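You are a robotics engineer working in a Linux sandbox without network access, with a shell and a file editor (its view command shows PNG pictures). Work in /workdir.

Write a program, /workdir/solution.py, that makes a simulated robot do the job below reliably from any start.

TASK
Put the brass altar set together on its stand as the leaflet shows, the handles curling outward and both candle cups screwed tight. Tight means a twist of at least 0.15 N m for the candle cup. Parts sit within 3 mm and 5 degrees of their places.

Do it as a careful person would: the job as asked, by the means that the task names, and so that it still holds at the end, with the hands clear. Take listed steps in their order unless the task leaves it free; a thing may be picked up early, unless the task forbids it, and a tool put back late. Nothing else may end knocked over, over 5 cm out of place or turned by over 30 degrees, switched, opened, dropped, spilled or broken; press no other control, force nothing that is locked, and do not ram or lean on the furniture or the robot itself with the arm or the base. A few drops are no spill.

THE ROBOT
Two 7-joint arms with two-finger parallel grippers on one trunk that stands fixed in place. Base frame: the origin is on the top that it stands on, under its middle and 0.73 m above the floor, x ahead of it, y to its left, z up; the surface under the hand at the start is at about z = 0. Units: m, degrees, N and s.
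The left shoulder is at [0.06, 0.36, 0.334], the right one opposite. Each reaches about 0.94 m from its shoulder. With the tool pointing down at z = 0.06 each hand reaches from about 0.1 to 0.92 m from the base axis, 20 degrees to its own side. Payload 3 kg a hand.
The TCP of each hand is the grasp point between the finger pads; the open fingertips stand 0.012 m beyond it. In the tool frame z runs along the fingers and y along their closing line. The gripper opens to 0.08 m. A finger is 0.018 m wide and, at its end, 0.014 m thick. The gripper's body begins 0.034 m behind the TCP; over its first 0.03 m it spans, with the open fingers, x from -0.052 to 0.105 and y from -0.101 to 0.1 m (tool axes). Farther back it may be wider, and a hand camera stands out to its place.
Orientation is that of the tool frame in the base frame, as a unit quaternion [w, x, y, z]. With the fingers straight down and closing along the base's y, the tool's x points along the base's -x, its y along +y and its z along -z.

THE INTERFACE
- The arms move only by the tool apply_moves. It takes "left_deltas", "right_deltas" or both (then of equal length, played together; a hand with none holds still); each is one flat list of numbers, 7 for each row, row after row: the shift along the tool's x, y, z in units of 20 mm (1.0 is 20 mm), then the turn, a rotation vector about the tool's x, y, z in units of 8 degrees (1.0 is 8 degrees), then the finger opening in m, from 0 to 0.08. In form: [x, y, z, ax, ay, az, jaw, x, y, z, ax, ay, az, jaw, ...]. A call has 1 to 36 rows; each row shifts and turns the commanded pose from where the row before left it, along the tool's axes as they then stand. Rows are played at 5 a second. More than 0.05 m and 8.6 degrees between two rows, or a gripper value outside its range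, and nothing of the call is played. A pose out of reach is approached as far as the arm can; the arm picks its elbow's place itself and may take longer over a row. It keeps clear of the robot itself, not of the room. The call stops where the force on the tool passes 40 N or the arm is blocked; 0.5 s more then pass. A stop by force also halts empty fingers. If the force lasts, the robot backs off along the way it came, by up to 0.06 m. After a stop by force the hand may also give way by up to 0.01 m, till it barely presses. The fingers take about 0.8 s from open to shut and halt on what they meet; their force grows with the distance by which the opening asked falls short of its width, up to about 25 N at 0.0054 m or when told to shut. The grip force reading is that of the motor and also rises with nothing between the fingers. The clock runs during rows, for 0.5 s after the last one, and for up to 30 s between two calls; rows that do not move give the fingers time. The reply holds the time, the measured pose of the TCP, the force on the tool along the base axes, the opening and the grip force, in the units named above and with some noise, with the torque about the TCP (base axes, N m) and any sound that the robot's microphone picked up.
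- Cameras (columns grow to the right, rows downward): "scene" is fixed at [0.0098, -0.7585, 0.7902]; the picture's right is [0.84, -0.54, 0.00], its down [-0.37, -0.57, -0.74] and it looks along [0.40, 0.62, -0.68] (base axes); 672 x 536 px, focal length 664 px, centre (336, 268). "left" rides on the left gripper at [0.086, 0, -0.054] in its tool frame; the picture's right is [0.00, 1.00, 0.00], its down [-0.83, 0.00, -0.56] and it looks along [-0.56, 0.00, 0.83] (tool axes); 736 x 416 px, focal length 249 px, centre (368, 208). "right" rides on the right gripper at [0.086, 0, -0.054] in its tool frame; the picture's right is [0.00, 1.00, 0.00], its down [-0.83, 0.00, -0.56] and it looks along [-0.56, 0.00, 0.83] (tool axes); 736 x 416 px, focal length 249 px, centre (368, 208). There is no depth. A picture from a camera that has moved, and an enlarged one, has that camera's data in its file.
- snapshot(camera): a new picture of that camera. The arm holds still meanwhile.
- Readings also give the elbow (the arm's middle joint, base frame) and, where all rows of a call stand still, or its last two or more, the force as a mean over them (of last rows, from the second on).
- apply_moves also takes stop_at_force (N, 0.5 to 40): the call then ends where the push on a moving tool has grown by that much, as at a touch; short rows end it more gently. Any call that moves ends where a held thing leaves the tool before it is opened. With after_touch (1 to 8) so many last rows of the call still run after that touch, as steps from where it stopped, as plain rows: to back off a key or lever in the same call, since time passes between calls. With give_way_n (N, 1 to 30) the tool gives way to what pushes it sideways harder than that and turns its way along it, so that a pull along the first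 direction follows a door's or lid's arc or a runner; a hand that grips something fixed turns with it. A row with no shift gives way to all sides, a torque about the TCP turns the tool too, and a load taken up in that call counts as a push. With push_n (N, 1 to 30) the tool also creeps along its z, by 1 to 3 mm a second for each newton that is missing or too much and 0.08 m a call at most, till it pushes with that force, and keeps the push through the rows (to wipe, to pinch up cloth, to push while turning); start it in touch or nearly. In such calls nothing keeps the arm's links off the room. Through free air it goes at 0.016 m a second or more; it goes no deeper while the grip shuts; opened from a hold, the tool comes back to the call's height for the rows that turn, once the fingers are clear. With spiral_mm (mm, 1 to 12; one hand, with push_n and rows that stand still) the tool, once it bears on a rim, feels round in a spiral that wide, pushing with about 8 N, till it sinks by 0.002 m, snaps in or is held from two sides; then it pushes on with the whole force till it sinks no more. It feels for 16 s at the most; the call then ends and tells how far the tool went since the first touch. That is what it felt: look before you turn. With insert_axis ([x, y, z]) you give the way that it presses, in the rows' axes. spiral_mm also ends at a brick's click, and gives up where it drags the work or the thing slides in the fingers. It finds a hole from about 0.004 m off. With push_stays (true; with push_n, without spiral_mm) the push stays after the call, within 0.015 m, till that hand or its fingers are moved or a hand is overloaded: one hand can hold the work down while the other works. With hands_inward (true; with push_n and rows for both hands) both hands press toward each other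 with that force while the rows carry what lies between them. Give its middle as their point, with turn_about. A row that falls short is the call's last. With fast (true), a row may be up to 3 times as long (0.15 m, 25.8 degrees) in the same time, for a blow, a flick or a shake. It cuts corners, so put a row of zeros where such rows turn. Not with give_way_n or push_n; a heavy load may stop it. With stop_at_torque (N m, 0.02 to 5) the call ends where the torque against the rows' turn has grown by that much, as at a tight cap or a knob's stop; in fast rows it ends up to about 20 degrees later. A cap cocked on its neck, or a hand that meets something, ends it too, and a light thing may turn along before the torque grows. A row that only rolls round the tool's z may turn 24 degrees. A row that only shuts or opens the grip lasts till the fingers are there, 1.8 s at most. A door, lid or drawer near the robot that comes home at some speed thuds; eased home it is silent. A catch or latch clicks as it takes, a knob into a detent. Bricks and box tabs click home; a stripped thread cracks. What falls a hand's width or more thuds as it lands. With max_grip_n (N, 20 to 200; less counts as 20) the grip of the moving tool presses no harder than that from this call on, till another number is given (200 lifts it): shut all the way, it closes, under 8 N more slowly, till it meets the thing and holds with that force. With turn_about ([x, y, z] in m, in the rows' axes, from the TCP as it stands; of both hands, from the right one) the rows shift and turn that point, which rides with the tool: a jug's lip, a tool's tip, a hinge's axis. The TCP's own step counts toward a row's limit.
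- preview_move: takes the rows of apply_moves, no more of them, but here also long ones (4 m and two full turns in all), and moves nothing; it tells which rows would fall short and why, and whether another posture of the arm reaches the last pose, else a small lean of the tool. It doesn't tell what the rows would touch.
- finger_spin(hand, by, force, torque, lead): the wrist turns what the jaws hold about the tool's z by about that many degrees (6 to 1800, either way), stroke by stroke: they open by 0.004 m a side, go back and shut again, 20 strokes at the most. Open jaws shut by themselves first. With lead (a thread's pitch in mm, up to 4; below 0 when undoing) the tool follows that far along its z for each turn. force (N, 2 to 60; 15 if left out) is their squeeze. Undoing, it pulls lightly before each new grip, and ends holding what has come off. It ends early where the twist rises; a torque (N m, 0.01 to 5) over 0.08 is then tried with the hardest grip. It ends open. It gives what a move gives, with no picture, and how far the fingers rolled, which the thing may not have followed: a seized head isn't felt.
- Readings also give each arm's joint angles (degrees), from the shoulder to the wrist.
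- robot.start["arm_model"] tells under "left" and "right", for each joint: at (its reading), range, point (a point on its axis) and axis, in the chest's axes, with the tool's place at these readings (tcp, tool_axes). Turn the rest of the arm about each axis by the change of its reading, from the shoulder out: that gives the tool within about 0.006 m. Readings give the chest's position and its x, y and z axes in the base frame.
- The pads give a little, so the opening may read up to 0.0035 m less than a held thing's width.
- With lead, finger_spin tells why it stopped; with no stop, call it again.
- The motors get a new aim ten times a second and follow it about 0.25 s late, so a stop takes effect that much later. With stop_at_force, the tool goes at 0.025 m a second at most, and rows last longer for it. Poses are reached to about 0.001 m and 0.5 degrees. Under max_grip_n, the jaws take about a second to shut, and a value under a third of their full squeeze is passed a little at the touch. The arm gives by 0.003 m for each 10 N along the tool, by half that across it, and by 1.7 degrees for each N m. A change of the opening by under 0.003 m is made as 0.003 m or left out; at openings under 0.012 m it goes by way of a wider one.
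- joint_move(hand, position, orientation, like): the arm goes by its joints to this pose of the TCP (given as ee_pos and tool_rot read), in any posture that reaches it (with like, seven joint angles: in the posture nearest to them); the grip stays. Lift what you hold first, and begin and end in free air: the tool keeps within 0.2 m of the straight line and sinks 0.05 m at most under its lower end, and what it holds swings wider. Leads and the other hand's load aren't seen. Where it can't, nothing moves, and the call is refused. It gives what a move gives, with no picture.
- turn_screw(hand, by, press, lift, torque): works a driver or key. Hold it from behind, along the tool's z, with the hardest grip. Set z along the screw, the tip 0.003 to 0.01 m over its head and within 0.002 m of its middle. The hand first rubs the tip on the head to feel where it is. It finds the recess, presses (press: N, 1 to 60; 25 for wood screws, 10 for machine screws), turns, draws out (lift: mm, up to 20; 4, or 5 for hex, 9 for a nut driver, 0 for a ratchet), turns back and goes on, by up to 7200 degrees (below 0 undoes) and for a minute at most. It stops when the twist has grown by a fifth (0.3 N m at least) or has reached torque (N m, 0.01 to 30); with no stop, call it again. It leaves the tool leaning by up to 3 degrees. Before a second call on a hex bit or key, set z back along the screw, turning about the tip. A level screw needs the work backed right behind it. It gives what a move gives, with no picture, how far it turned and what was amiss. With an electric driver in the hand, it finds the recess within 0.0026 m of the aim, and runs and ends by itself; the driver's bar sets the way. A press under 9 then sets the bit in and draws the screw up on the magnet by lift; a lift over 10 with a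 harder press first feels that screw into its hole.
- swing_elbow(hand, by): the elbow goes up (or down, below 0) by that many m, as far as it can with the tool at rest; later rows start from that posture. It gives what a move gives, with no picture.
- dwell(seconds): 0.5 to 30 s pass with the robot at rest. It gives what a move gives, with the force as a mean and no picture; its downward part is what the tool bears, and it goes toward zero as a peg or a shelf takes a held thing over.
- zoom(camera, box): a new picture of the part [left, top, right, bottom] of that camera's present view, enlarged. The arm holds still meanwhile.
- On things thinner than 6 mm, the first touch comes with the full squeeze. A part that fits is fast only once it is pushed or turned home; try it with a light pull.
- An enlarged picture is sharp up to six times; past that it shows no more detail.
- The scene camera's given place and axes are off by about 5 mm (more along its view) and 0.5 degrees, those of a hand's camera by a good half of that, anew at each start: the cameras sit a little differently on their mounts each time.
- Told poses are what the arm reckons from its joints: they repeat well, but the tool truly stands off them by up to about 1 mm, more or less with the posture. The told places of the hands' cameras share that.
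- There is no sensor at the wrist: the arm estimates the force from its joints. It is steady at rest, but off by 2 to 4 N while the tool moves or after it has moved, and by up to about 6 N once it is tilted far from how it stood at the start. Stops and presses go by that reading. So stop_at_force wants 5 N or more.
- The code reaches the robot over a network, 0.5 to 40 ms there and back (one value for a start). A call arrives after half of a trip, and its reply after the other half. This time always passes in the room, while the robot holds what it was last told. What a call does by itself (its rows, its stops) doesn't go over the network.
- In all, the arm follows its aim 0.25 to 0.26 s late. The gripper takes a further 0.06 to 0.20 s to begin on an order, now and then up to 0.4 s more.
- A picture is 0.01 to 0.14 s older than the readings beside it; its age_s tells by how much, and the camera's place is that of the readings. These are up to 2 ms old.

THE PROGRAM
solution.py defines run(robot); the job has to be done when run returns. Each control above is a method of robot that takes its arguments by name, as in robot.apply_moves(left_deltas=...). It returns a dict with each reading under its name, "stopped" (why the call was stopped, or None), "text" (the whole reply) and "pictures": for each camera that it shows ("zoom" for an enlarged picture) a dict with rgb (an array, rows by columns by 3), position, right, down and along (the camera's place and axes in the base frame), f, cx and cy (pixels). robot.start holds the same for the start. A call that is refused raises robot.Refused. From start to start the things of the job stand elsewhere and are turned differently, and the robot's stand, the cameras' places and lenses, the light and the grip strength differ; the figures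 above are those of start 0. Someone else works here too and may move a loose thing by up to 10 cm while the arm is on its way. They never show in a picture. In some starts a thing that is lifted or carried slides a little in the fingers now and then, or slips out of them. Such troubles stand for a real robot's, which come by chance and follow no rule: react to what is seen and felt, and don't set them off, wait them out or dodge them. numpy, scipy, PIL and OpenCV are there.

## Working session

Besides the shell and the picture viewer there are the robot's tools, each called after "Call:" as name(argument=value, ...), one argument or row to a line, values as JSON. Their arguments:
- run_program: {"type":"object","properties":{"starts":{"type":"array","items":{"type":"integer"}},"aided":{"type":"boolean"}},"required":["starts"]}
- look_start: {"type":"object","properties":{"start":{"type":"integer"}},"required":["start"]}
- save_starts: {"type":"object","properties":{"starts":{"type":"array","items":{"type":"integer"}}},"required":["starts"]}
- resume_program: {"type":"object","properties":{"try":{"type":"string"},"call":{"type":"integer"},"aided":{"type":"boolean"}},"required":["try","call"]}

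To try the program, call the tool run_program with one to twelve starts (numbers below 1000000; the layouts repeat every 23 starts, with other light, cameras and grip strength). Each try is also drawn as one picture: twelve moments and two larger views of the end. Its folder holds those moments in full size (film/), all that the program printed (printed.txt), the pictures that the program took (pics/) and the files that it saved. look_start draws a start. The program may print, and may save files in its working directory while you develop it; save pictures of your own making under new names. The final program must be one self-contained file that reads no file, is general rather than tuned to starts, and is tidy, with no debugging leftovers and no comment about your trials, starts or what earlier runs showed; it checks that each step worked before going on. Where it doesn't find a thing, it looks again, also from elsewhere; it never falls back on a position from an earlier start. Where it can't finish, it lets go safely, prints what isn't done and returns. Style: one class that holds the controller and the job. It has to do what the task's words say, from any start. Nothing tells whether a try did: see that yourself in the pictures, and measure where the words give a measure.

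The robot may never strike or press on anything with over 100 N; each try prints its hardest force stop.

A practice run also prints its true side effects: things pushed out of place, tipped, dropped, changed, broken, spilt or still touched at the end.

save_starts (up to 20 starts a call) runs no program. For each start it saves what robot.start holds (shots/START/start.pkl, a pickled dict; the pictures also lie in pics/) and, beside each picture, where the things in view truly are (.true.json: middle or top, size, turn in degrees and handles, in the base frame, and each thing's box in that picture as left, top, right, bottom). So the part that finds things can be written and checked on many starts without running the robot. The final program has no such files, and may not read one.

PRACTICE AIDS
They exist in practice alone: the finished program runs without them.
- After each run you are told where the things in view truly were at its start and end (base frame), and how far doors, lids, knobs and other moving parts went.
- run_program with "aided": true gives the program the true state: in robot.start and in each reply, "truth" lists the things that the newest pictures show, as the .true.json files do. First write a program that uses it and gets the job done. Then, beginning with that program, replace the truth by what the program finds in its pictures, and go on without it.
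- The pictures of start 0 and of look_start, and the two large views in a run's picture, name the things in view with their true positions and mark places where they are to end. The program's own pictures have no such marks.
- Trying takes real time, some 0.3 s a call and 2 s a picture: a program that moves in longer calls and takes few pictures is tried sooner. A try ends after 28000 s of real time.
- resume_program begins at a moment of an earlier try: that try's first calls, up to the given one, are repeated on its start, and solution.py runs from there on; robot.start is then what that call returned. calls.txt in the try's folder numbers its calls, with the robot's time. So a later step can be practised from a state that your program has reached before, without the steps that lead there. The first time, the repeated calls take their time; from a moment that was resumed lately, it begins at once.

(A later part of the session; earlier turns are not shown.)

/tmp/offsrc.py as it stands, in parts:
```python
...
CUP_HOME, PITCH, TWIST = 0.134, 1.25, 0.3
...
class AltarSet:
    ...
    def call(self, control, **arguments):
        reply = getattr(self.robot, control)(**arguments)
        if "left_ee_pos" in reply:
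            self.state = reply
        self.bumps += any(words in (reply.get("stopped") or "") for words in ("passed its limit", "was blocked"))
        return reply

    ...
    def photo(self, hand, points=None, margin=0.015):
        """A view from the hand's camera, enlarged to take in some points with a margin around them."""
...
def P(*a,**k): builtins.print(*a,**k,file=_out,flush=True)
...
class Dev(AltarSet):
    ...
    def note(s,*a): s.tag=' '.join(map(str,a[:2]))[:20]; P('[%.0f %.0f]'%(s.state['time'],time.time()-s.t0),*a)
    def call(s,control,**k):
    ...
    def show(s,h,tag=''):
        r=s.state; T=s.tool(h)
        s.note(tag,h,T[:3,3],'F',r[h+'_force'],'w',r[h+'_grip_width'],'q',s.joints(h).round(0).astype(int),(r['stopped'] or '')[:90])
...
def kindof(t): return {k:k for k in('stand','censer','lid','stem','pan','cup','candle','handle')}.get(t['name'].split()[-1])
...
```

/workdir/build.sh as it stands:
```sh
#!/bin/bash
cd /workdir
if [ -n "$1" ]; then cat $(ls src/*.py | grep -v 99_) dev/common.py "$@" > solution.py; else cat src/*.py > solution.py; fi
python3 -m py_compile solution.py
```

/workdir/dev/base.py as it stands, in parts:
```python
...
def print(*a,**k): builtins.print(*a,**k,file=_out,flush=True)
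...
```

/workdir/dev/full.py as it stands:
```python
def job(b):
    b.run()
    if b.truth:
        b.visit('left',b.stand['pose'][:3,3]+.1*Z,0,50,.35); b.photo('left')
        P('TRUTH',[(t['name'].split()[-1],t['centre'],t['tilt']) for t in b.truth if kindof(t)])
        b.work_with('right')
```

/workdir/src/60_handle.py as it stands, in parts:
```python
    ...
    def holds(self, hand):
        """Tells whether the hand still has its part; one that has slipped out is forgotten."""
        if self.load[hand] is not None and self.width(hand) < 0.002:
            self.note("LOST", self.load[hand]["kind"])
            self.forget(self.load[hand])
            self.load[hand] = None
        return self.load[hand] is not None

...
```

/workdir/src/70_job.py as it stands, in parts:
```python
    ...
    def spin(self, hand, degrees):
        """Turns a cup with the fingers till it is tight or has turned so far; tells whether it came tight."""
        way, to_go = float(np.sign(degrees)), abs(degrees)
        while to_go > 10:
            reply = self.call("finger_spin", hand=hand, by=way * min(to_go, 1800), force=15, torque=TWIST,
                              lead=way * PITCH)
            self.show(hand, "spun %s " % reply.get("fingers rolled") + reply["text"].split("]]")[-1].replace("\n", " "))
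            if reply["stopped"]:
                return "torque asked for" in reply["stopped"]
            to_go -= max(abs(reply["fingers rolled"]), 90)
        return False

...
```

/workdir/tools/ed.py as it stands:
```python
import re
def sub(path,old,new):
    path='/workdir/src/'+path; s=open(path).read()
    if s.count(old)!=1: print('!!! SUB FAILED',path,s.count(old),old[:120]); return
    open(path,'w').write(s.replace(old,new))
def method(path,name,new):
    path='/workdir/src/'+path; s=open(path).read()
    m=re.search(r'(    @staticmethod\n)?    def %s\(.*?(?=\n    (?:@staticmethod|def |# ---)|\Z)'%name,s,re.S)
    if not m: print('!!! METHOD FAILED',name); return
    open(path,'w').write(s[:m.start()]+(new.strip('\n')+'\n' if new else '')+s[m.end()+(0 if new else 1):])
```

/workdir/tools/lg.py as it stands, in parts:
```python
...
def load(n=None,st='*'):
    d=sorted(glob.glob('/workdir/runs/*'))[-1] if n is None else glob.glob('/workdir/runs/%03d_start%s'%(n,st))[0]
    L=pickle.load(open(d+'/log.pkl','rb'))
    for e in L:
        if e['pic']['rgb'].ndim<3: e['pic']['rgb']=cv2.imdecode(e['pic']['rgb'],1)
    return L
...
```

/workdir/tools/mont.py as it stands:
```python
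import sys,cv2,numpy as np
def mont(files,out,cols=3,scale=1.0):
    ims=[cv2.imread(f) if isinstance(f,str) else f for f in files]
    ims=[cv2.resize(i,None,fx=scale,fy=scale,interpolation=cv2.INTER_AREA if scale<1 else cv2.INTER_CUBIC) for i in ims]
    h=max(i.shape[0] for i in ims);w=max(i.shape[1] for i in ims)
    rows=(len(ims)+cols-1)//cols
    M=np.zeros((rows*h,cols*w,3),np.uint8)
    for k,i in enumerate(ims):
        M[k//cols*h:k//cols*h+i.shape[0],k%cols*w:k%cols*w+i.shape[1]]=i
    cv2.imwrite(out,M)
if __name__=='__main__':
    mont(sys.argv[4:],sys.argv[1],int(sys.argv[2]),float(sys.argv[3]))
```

```bash
cd /workdir; ls runs/046_start145 runs/046_start145/film; ls runs/046_start145/pics | wc -l; ls runs/046_start145/pics | tail -4; python3 -c "
import json,glob
f=sorted(glob.glob('runs/046_start145/pics/*.json'))[-1]; print(open(f).read()[:600])"; cat tools/track.py; cat tools/pm.py
```

```text
runs/046_start145:
calls.txt
film
film.png
pics
printed.txt
solution.py

runs/046_start145/film:
00_0s.png
01_37s.png
02_76s.png
03_114s.png
04_197s.png
05_279s.png
06_386s.png
07_535s.png
08_733s.png
09_899s.png
10_1084s.png
11_1238s.png
402
829_zoom.json
829_zoom.png
830_zoom.json
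830_zoom.png
{"position": [0.1735, 0.0546, 0.3213], "right": [-0.2308, 0.973, 0.0008], "down": [0.6872, 0.1624, 0.7081], "along": [0.6889, 0.1639, -0.7062], "f": 863.8, "cx": 926.9, "cy": 109.1, "age_s": 0.038}
# RUN START T0 T1 : model vs truth of the two rods over time
exec(open('/workdir/tools/off.py').read())
run,st,t0,t1=map(int,sys.argv[1:5])
L=load(run,st); S=pickle.load(open(glob.glob('/workdir/runs/%03d_start%d'%(run,st))[0]+'/snaps.pkl','rb'))
last=None
for e in L:
    t=e['read']['time']
    if not t0<=t<=t1 or not e['truth']: continue
    d=pickle.loads([x for x in S if x[0]<=t+.01][-1][1])
    if d['stand'] is None: continue
    T=d['stand']['pose']; m=carry(T,np.array([[0,ROD_Y,0],[0,-ROD_Y,0]]))*1000
    tr=[np.array(x['centre'])*1000 for x in e['truth'] if x['name'].split()[-1] in('stem','censer','stand') and 'centre' in x and x['centre'][2]>.075]
    row='L %.1f %.1f R %.1f %.1f z %.1f'%(*m[0,:2],*m[1,:2],m[0,2]); 
    tt=sorted(tuple(int(v) for v in x[:2]) for x in tr)
    new=[x for x in tt if last is None or x not in last[1]]
    if last is None or row!=last[0] or new: P(int(t),row,new)
    last=(row,(set() if last is None else {x for x in last[1] if all(abs(x[1]-y[1])>30 for y in tt)})|set(tt))
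import sys,glob,cv2,os
sys.path.insert(0,'/workdir/tools')
from mont import mont
a=sys.argv
d=glob.glob('/workdir/runs/%03d_start%s'%(int(a[1]),a[2]))[0]
ims=[]
for f in sorted(glob.glob(d+'/pics/*.png'),key=lambda f:int(os.path.basename(f).split('_')[0])):
    n=int(os.path.basename(f).split('_')[0])
    if int(a[3])<=n<=int(a[4]) and (len(a)<8 or a[7] in f):
        im=cv2.imread(f); cv2.putText(im,os.path.basename(f),(5,28),0,1,(0,255,255),2); ims.append(im)
print(len(ims))
mont(ims,'/workdir/pics/m1.png',int(a[5]) if len(a)>5 else 4,float(a[6]) if len(a)>6 else .5)
```

View /workdir/runs/046_start145/film.png

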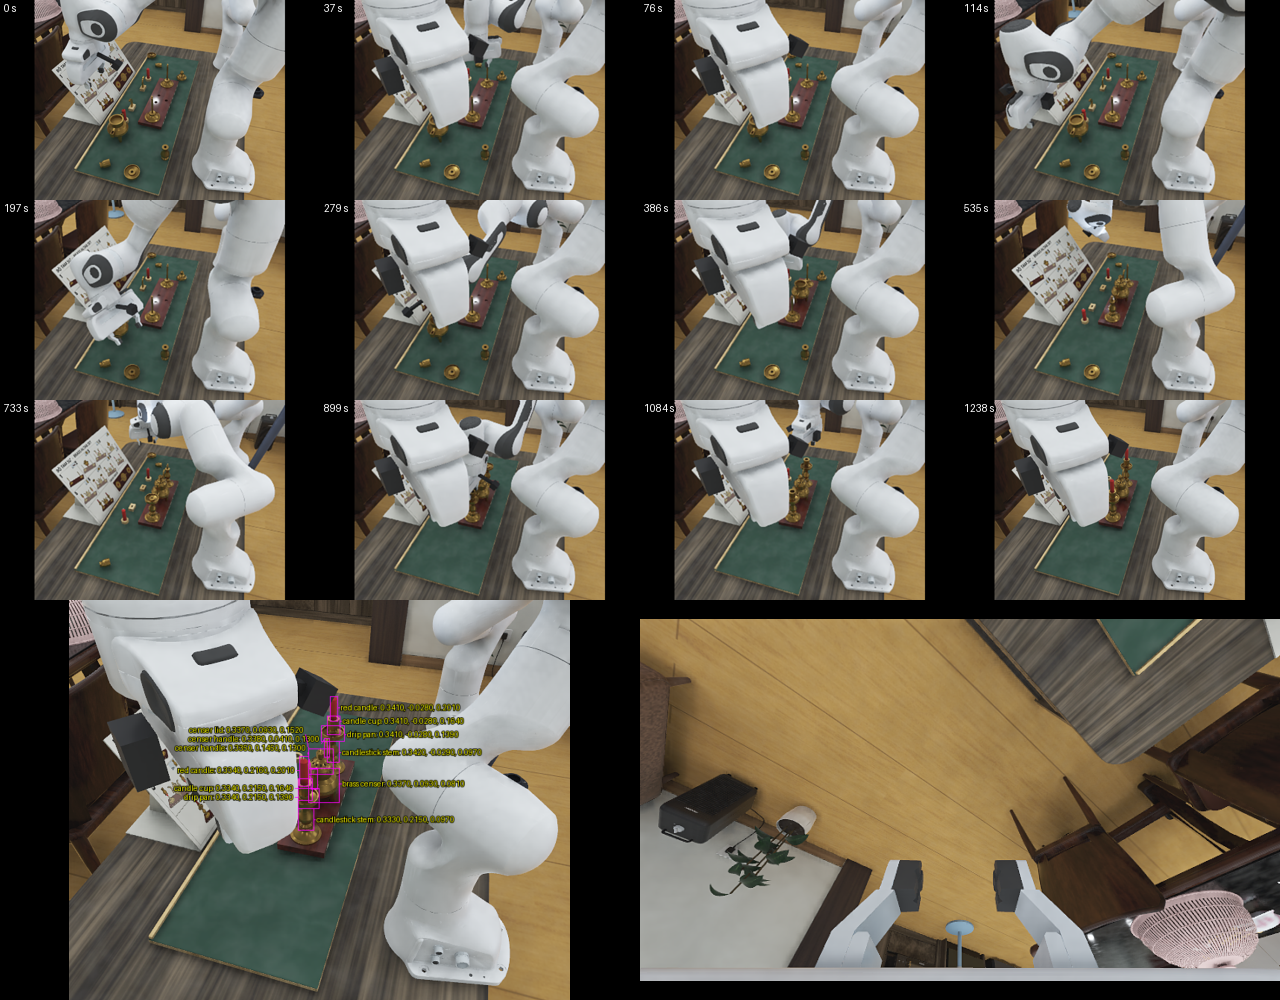

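```bash
cd /workdir && ./build.sh dev/full.py
```

```text
(no output)
```

Call:
run_program(
  starts=[145],
  aided=true,
)

```text
start 145: the program ran to its end; ended at 1141 s after 724 calls; force stops 0; side effects: none; picture: runs/047_start145/film.png
truly, at the start (base frame, m): brass censer middle [0.44, 0.338, 0.064], turned 93.0 degrees; censer handle middle [0.45, 0.176, 0.049], turned 90.0 degrees; censer handle middle [0.45, 0.013, 0.049], turned -90.0 degrees; censer lid middle [0.279, -0.126, 0.04], turned -147.0 degrees; candlestick stem middle [0.233, 0.382, 0.045], turned -73.0 degrees; drip pan middle [0.326, 0.481, 0.021], turned -13.0 degrees; red candle middle [0.45, 0.255, 0.05], turned -90.0 degrees; candlestick stem middle [0.623, -0.152, 0.015], turned 86.0 degrees; drip pan middle [0.505, -0.294, 0.022], turned 22.0 degrees; red candle middle [0.45, -0.065, 0.05], turned -90.0 degrees; candle cup middle [0.432, 0.478, 0.026], turned 7.0 degrees; candle cup middle [0.432, -0.199, 0.026], turned -11.0 degrees; altar set leaflet middle [0.643, 0.09, 0.133], turned -91.0 degrees; felt board middle [0.375, 0.095, 0.014], turned -90.0 degrees; rosewood stand middle [0.335, 0.095, 0.085], turned -90.0 degrees
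truly, at the end (base frame, m): brass censer middle [0.334, 0.094, 0.081], turned -90.0 degrees; censer handle middle [0.334, 0.147, 0.13], turned 90.0 degrees; censer handle middle [0.335, 0.042, 0.13], turned -90.0 degrees; censer lid middle [0.334, 0.095, 0.152], turned -133.0 degrees; candlestick stem middle [0.336, 0.216, 0.097], turned -35.0 degrees; drip pan middle [0.335, 0.217, 0.139], turned -104.0 degrees; red candle middle [0.335, 0.217, 0.201], turned -71.0 degrees; candlestick stem middle [0.335, -0.028, 0.097], turned -127.0 degrees; drip pan middle [0.335, -0.028, 0.139], turned 54.0 degrees; red candle middle [0.335, -0.027, 0.201], turned -75.0 degrees; candle cup middle [0.335, 0.217, 0.164], turned 17.0 degrees; candle cup middle [0.335, -0.027, 0.164], turned -75.0 degrees
truly, parts that move: herb spinner crank turns from 0 (shut) to 360 (open) degrees: -0 at the start, -0 to -0 on the way, -0 at the end
The altar set is assembled.
```

```bash
cd /workdir && cp final_v3.py solution.py; python3 tools/track.py 47 145 380 1300 | cut -c1-110 | awk '/\(/' | head -30; grep "=======\|spiral\|LOST\|CAUGHT" runs/047_start145/out.txt | cut -c1-100 | tr '\n' ' '
```

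```text
383 L 334.9 216.7 R 334.8 -27.3 z 12.1 [(334, 95), (335, 95)]
422 L 334.9 216.7 R 334.8 -27.3 z 12.1 [(335, 95)]
432 L 334.9 216.7 R 334.8 -27.3 z 12.1 [(233, 381)]
435 L 335.5 216.8 R 335.6 -27.2 z 12.1 [(335, 217)]
447 L 335.5 216.8 R 335.6 -27.2 z 12.1 [(335, 216)]
521 L 335.5 216.8 R 335.6 -27.2 z 12.1 [(290, -205)]
561 L 335.5 216.8 R 335.6 -27.2 z 12.1 [(287, -209)]
567 L 335.5 216.8 R 335.6 -27.2 z 12.1 [(336, -28)]
579 L 335.5 216.8 R 335.6 -27.2 z 12.1 [(335, -27)]
606 L 335.5 216.8 R 335.6 -27.2 z 12.1 [(335, 95)]
823 L 335.3 216.4 R 335.0 -27.6 z 11.8 [(334, 95)]
1001 L 335.3 217.4 R 335.0 -26.6 z 11.9 [(334, 94), (335, -28), (336, 216)]
[167 183] ======= censer 0 [238 261] ======= handle 1 [291 323] ======= handle -1 [338 381] ======= lid 0 [395 440] ======= stem 1 [447 495] ======= stem -1 [580 650] ======= pan 1 [630 708] ======= pan -1 [679 764] ======= cup 1 [828 990] ======= cup -1 [1009 1247] ======= candle 1 [1060 1308] spiral [-2.291 -5.561 -0.665]  stopped in row 3 (right hand): it sank and bears again, o [1063 1313] ======= candle -1 [1112 1361] ======= review 
```

```bash
cd /workdir && awk '{d=$2-p; p=$2; if(($4=="apply_moves"&&d>4.2)||$4=="finger_spin") printf "%s@%s %s %.1f | ",$1,$2,substr($4,1,6),d}' runs/046_start145/calls.txt; echo; cat tools/callno.sh | head -5; ls runs/046_start145/pics | grep png | sed 's/.png//' | awk -F_ '$1>540' | tr '\n' ' ' | cut -c1-900
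```

```text
359@508.4 apply_ 5.1 | 452@655.1 apply_ 5.1 | 588@898.8 finger 73.1 | 645@1028.5 finger 64.9 | 646@1065.8 finger 37.3 | 666@1104.5 finger 15.3 | 
#!/bin/bash
# RUN START TIME
awk -v t=$3 '$2>=t-3 && $2<=t+1.5' /workdir/runs/$(printf %03d $1)_start$2/calls.txt
545_zoom 549_zoom 553_zoom 556_zoom 557_left 563_zoom 564_left 572_zoom 576_zoom 584_zoom 587_zoom 590_zoom 593_zoom 594_left 600_zoom 601_left 609_zoom 614_left 621_zoom 632_zoom 633_right 644_zoom 647_zoom 650_zoom 653_zoom 656_zoom 657_right 663_zoom 664_right 672_zoom 676_right 684_zoom 691_zoom 692_right 704_zoom 710_zoom 715_zoom 716_right 727_zoom 729_zoom 733_zoom 736_zoom 739_zoom 740_right 746_zoom 747_right 756_zoom 759_zoom 767_zoom 770_zoom 773_zoom 776_zoom 777_right 781_zoom 782_right 790_zoom 793_zoom 795_zoom 797_zoom 801_zoom 803_zoom 811_zoom 813_zoom 815_zoom 818_zoom 819_zoom 820_zoom 821_zoom 823_zoom 825_zoom 828_zoom 829_zoom 830_zoom 
```

```bash
cd /workdir && sed -n '633,672p' runs/046_start145/calls.txt | awk '{printf "%s@%s %s, ",$1,$2,substr($4,1,6)}'; cat > dev/e46.py <<'E'
def job(b):
    h='right'
    def tr(): b.photo(h); P([(t['name'].split()[-1],t['centre'],t['yaw']) for t in b.truth if kindof(t) in('stand','cup')])
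    b.show(h,'start'); tr()
    for by in (1800,1000):
        r=b.call("finger_spin", hand=h, by=by, force=15, torque=TWIST, lead=PITCH)
        b.show(h,'spun %s'%r.get('fingers rolled')); P(r['text'].split(']]')[-1][:400]); tr()
        if r['stopped']: break
E
./build.sh dev/e46.py
```

```text
633@951.8 apply_, 634@953.0 joint_, 635@954.5 joint_, 636@956.0 joint_, 637@957.1 joint_, 638@958.0 apply_, 639@958.0 zoom, 640@958.0 snapsh, 641@959.2 apply_, 642@961.3 apply_, 643@962.5 apply_, 644@963.6 apply_, 645@1028.5 finger, 646@1065.8 finger, 647@1067.0 apply_, 648@1068.7 apply_, 649@1070.5 joint_, 650@1071.9 joint_, 651@1071.9 zoom, 652@1074.2 joint_, 653@1076.0 joint_, 654@1078.0 joint_, 655@1080.0 joint_, 656@1080.0 zoom, 657@1080.9 apply_, 658@1082.4 joint_, 659@1083.6 apply_, 660@1083.6 zoom, 661@1083.6 snapsh, 662@1084.8 apply_, 663@1086.9 apply_, 664@1088.1 apply_, 665@1089.2 apply_, 666@1104.5 finger, 667@1105.4 apply_, 668@1107.2 apply_, 669@1108.2 joint_, 670@1110.3 joint_, 671@1112.5 joint_, 672@1112.6 zoom, 
```

Call:
resume_program(
  try="runs/046_start145",
  call=644,
  aided=true,
)

```text
start 145: the program ran to its end; ended at 1050 s after 8 calls; force stops 0; side effects: none; picture: runs/048_start145/film.png
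truly, at the start (base frame, m): brass censer middle [0.44, 0.338, 0.064], turned 93.0 degrees; censer handle middle [0.45, 0.176, 0.049], turned 90.0 degrees; censer handle middle [0.45, 0.013, 0.049], turned -90.0 degrees; censer lid middle [0.279, -0.126, 0.04], turned -147.0 degrees; candlestick stem middle [0.233, 0.382, 0.045], turned -73.0 degrees; drip pan middle [0.326, 0.481, 0.021], turned -13.0 degrees; red candle middle [0.45, 0.255, 0.05], turned -90.0 degrees; candlestick stem middle [0.623, -0.152, 0.015], turned 86.0 degrees; drip pan middle [0.505, -0.294, 0.022], turned 22.0 degrees; red candle middle [0.45, -0.065, 0.05], turned -90.0 degrees; candle cup middle [0.432, 0.478, 0.026], turned 7.0 degrees; candle cup middle [0.432, -0.199, 0.026], turned -11.0 degrees; altar set leaflet middle [0.643, 0.09, 0.133], turned -91.0 degrees; felt board middle [0.375, 0.095, 0.014], turned -90.0 degrees; rosewood stand middle [0.335, 0.095, 0.085], turned -90.0 degrees
truly, at the end (base frame, m): brass censer middle [0.335, 0.095, 0.081], turned -90.0 degrees; censer handle middle [0.335, 0.148, 0.13], turned 90.0 degrees; censer handle middle [0.335, 0.043, 0.13], turned -90.0 degrees; censer lid middle [0.335, 0.094, 0.152], turned -133.0 degrees; candlestick stem middle [0.335, 0.216, 0.097], turned -35.0 degrees; drip pan middle [0.335, 0.216, 0.139], turned -104.0 degrees; red candle middle [0.45, 0.255, 0.05], turned -90.0 degrees; candlestick stem middle [0.336, -0.028, 0.097], turned -172.0 degrees; drip pan middle [0.335, -0.027, 0.139], turned -7.0 degrees; red candle middle [0.45, -0.065, 0.05], turned -90.0 degrees; candle cup middle [0.335, 0.217, 0.164], turned 18.0 degrees; candle cup middle [0.335, -0.027, 0.164], turned -74.0 degrees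; rosewood stand middle [0.335, 0.095, 0.085], turned -90.0 degrees; felt board middle [0.375, 0.095, 0.014], turned -90.0 degrees; altar set leaflet middle [0.643, 0.09, 0.133], turned -91.0 degrees; herb spinner crank middle [0.503, 0.835, 0.248], turned to -0.0 degrees (shut 0.0, open 360.0)
truly, parts that move: herb spinner crank turns from 0 (shut) to 360 (open) degrees: -0 at the start, -0 to -0 on the way, -0 at the end
```

```bash
cd /workdir && cp final_v3.py solution.py; cut -c1-260 runs/048_start145/out.txt
```

```text
[964 1] start right [ 0.335 -0.027  0.18 ] F [0.2, 0.1, 0.2] w 0.0465 q [  49   -4    1  150    0   35 -115] 
[('cup', [0.335, 0.217, 0.164], 18.0), ('cup', [0.335, -0.027, 0.168], -60.0), ('stand', [0.335, 0.095, 0.085], -90.0)]
[1028 133] spun 1110.0 right [ 0.336 -0.028  0.175] F [0.7, -0.4, 1.3] w 0.0439 q [ 25  -4  25 150   4  34  92] 

fingers rolled: 1110.0
strokes: 7
[('cup', [0.335, 0.217, 0.164], 18.0), ('cup', [0.335, -0.027, 0.164], -71.0), ('stand', [0.335, 0.095, 0.085], -90.0)]
[1049 170] spun 11.0 right [ 0.335 -0.028  0.174] F [0.6, 0.5, 0.6] w 0.0422 q [ 33  -4  18 150   3  34 -72] the twist at the wrist rose to the torque asked for

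fingers rolled: 11.0
strokes: 2
stopped: the twist at the wrist rose to the torque asked for
[('cup', [0.335, 0.217, 0.164], 18.0), ('cup', [0.335, -0.027, 0.164], -74.0), ('stand', [0.335, 0.095, 0.085], -90.0)]
```

```bash
cd /workdir && cat > dev/e46.py <<'E'
def job(b):
    h='right'
    def tr(): b.photo(h); P([(t['name'].split()[-1],t['centre'],t['yaw']) for t in b.truth if kindof(t) in('stand','cup')])
    b.show(h,'start'); P(b.robot.start['text'].split(']]')[-1][:500]); P(b.robot.start['right_torque']); tr()
E
./build.sh dev/e46.py
```

```text
(no output)
```

Call:
resume_program(
  try="runs/046_start145",
  call=646,
  aided=true,
)

```text
start 145: the program ran to its end; ended at 1067 s after 4 calls; force stops 0; side effects: altar cup1 is still touched; picture: runs/049_start145/film.png
truly, at the start (base frame, m): brass censer middle [0.44, 0.338, 0.064], turned 93.0 degrees; censer handle middle [0.45, 0.176, 0.049], turned 90.0 degrees; censer handle middle [0.45, 0.013, 0.049], turned -90.0 degrees; censer lid middle [0.279, -0.126, 0.04], turned -147.0 degrees; candlestick stem middle [0.233, 0.382, 0.045], turned -73.0 degrees; drip pan middle [0.326, 0.481, 0.021], turned -13.0 degrees; red candle middle [0.45, 0.255, 0.05], turned -90.0 degrees; candlestick stem middle [0.623, -0.152, 0.015], turned 86.0 degrees; drip pan middle [0.505, -0.294, 0.022], turned 22.0 degrees; red candle middle [0.45, -0.065, 0.05], turned -90.0 degrees; candle cup middle [0.432, 0.478, 0.026], turned 7.0 degrees; candle cup middle [0.432, -0.199, 0.026], turned -11.0 degrees; altar set leaflet middle [0.643, 0.09, 0.133], turned -91.0 degrees; felt board middle [0.375, 0.095, 0.014], turned -90.0 degrees; rosewood stand middle [0.335, 0.095, 0.085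], turned -90.0 degrees
truly, at the end (base frame, m): brass censer middle [0.337, 0.093, 0.081], turned -88.0 degrees; censer handle middle [0.335, 0.145, 0.13], turned 92.0 degrees; censer handle middle [0.338, 0.041, 0.13], turned -88.0 degrees; censer lid middle [0.337, 0.093, 0.152], turned -130.0 degrees; candlestick stem middle [0.333, 0.215, 0.097], turned -33.0 degrees; drip pan middle [0.334, 0.215, 0.139], turned -102.0 degrees; red candle middle [0.45, 0.255, 0.05], turned -90.0 degrees; candlestick stem middle [0.342, -0.029, 0.097], turned -171.0 degrees; drip pan middle [0.341, -0.028, 0.139], turned -5.0 degrees; red candle middle [0.45, -0.065, 0.05], turned -90.0 degrees; candle cup middle [0.333, 0.216, 0.164], turned 20.0 degrees; candle cup middle [0.341, -0.028, 0.164], turned -72.0 degrees; rosewood stand middle [0.337, 0.094, 0.085], turned -88.0 degrees; felt board middle [0.375, 0.095, 0.014], turned -90.0 degrees; altar set leaflet middle [0.643, 0.09, 0.133], turned -91.0 degrees; herb spinner crank middle [0.503, 0.835, 0.248], turned to -0.0 degrees (shut 0.0, open 360.0)
truly, parts that move: herb spinner crank turns from 0 (shut) to 360 (open) degrees: -0 at the start, -0 to -0 on the way, -0 at the end
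```

```bash
cd /workdir && cp final_v3.py solution.py; cut -c1-360 runs/049_start145/out.txt; grep -h "spun" runs/044_*/out.txt runs/041_*/out.txt | sed 's/.*spun \([0-9.-]*\).*strokes: \([0-9]*\) \(stopped: .\{20\}\)\?.*/\1\/\2 \3/' | sed 's/stopped: the twist at the wri/T/' | tr '\n' ';'
```

```text
[1066 1] start right [ 0.319 -0.025  0.175] F [1.3, 0.7, 0.7] w 0.0 q [ 26  -6  27 151   6  34  55] the grip shut on nothing

fingers rolled: 138.0
strokes: 3
stopped: the grip shut on nothing
[-0.05, 0.16, 0.12]
[('cup', [0.333, 0.216, 0.164], 20.0), ('cup', [0.341, -0.028, 0.164], -72.0), ('stand', [0.337, 0.094, 0.085], -88.0)]
970.0/6 ;125.0/3 T;1000.0/7 ;93.0/3 T;1050.0/7 ;32.0/2 T;970.0/6 ;124.0/3 T;1000.0/7 ;125.0/3 T;1020.0/7 ;73.0/3 T;1070.0/7 ;55.0/2 T;920.0/6 ;135.0/3 T;1060.0/7 ;45.0/2 T;910.0/6 ;194.0/6 T;1079.0/8 T;1070.0/7 ;12.0/2 T;1040.0/7 ;46.0/2 T;1080.0/7 ;12.0/2 T;1060.0/7 ;11.0/2 T;1062.0/8 T;1096.0/8 T;1096.0/8 T;980.0/6 ;111.0/4 T;1060.0/7 ;42.0/2 T;960.0/6 ;118.0/4 T;1157.0/8 T;1089.0/8 T;940.0/6 ;128.0/4 T;920.0/6 ;149.0/3 T;1096.0/8 T;1103.0/9 T;1020.0/7 ;116.0/3 T;1107.0/8 T;920.0/6 ;184.0/4 T;930.0/6 ;174.0/5 T;1000.0/7 ;91.0/3 T;970.0/6 ;110.0/4 T;1010.0/7 ;64.0/4 T;
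```

```bash
cd /workdir && python3 - <<'E'
exec(open('/workdir/tools/ed.py').read())
sub('70_job.py','by=way * min(to_go, 1800)','by=way * min(to_go, 720)')
sub('70_job.py','"""Turns a cup with the fingers till it is tight or has turned so far; tells whether it came tight."""','"""Turns a cup, two turns at a time, till it is tight or has turned so far; tells whether it came tight."""')
sub('60_handle.py','''            self.note("LOST", self.load[hand]["kind"])
''','''            self.note("LOST", self.load[hand]["kind"])
            print(f"The {self.load[hand]['kind']} slipped out of the fingers.")
''')
E
python3 tools/final.py && cp solution.py final_v4.py && diff final_v3.py final_v4.py
```

```text
1826 lines
1502a1503
>             print(f"The {self.load[hand]['kind']} slipped out of the fingers.")
1751c1752
<         """Turns a cup with the fingers till it is tight or has turned so far; tells whether it came tight."""
---
>         """Turns a cup, two turns at a time, till it is tight or has turned so far; tells whether it came tight."""
1754c1755
<             reply = self.call("finger_spin", hand=hand, by=way * min(to_go, 1800), force=15, torque=TWIST,
---
>             reply = self.call("finger_spin", hand=hand, by=way * min(to_go, 720), force=15, torque=TWIST,
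```

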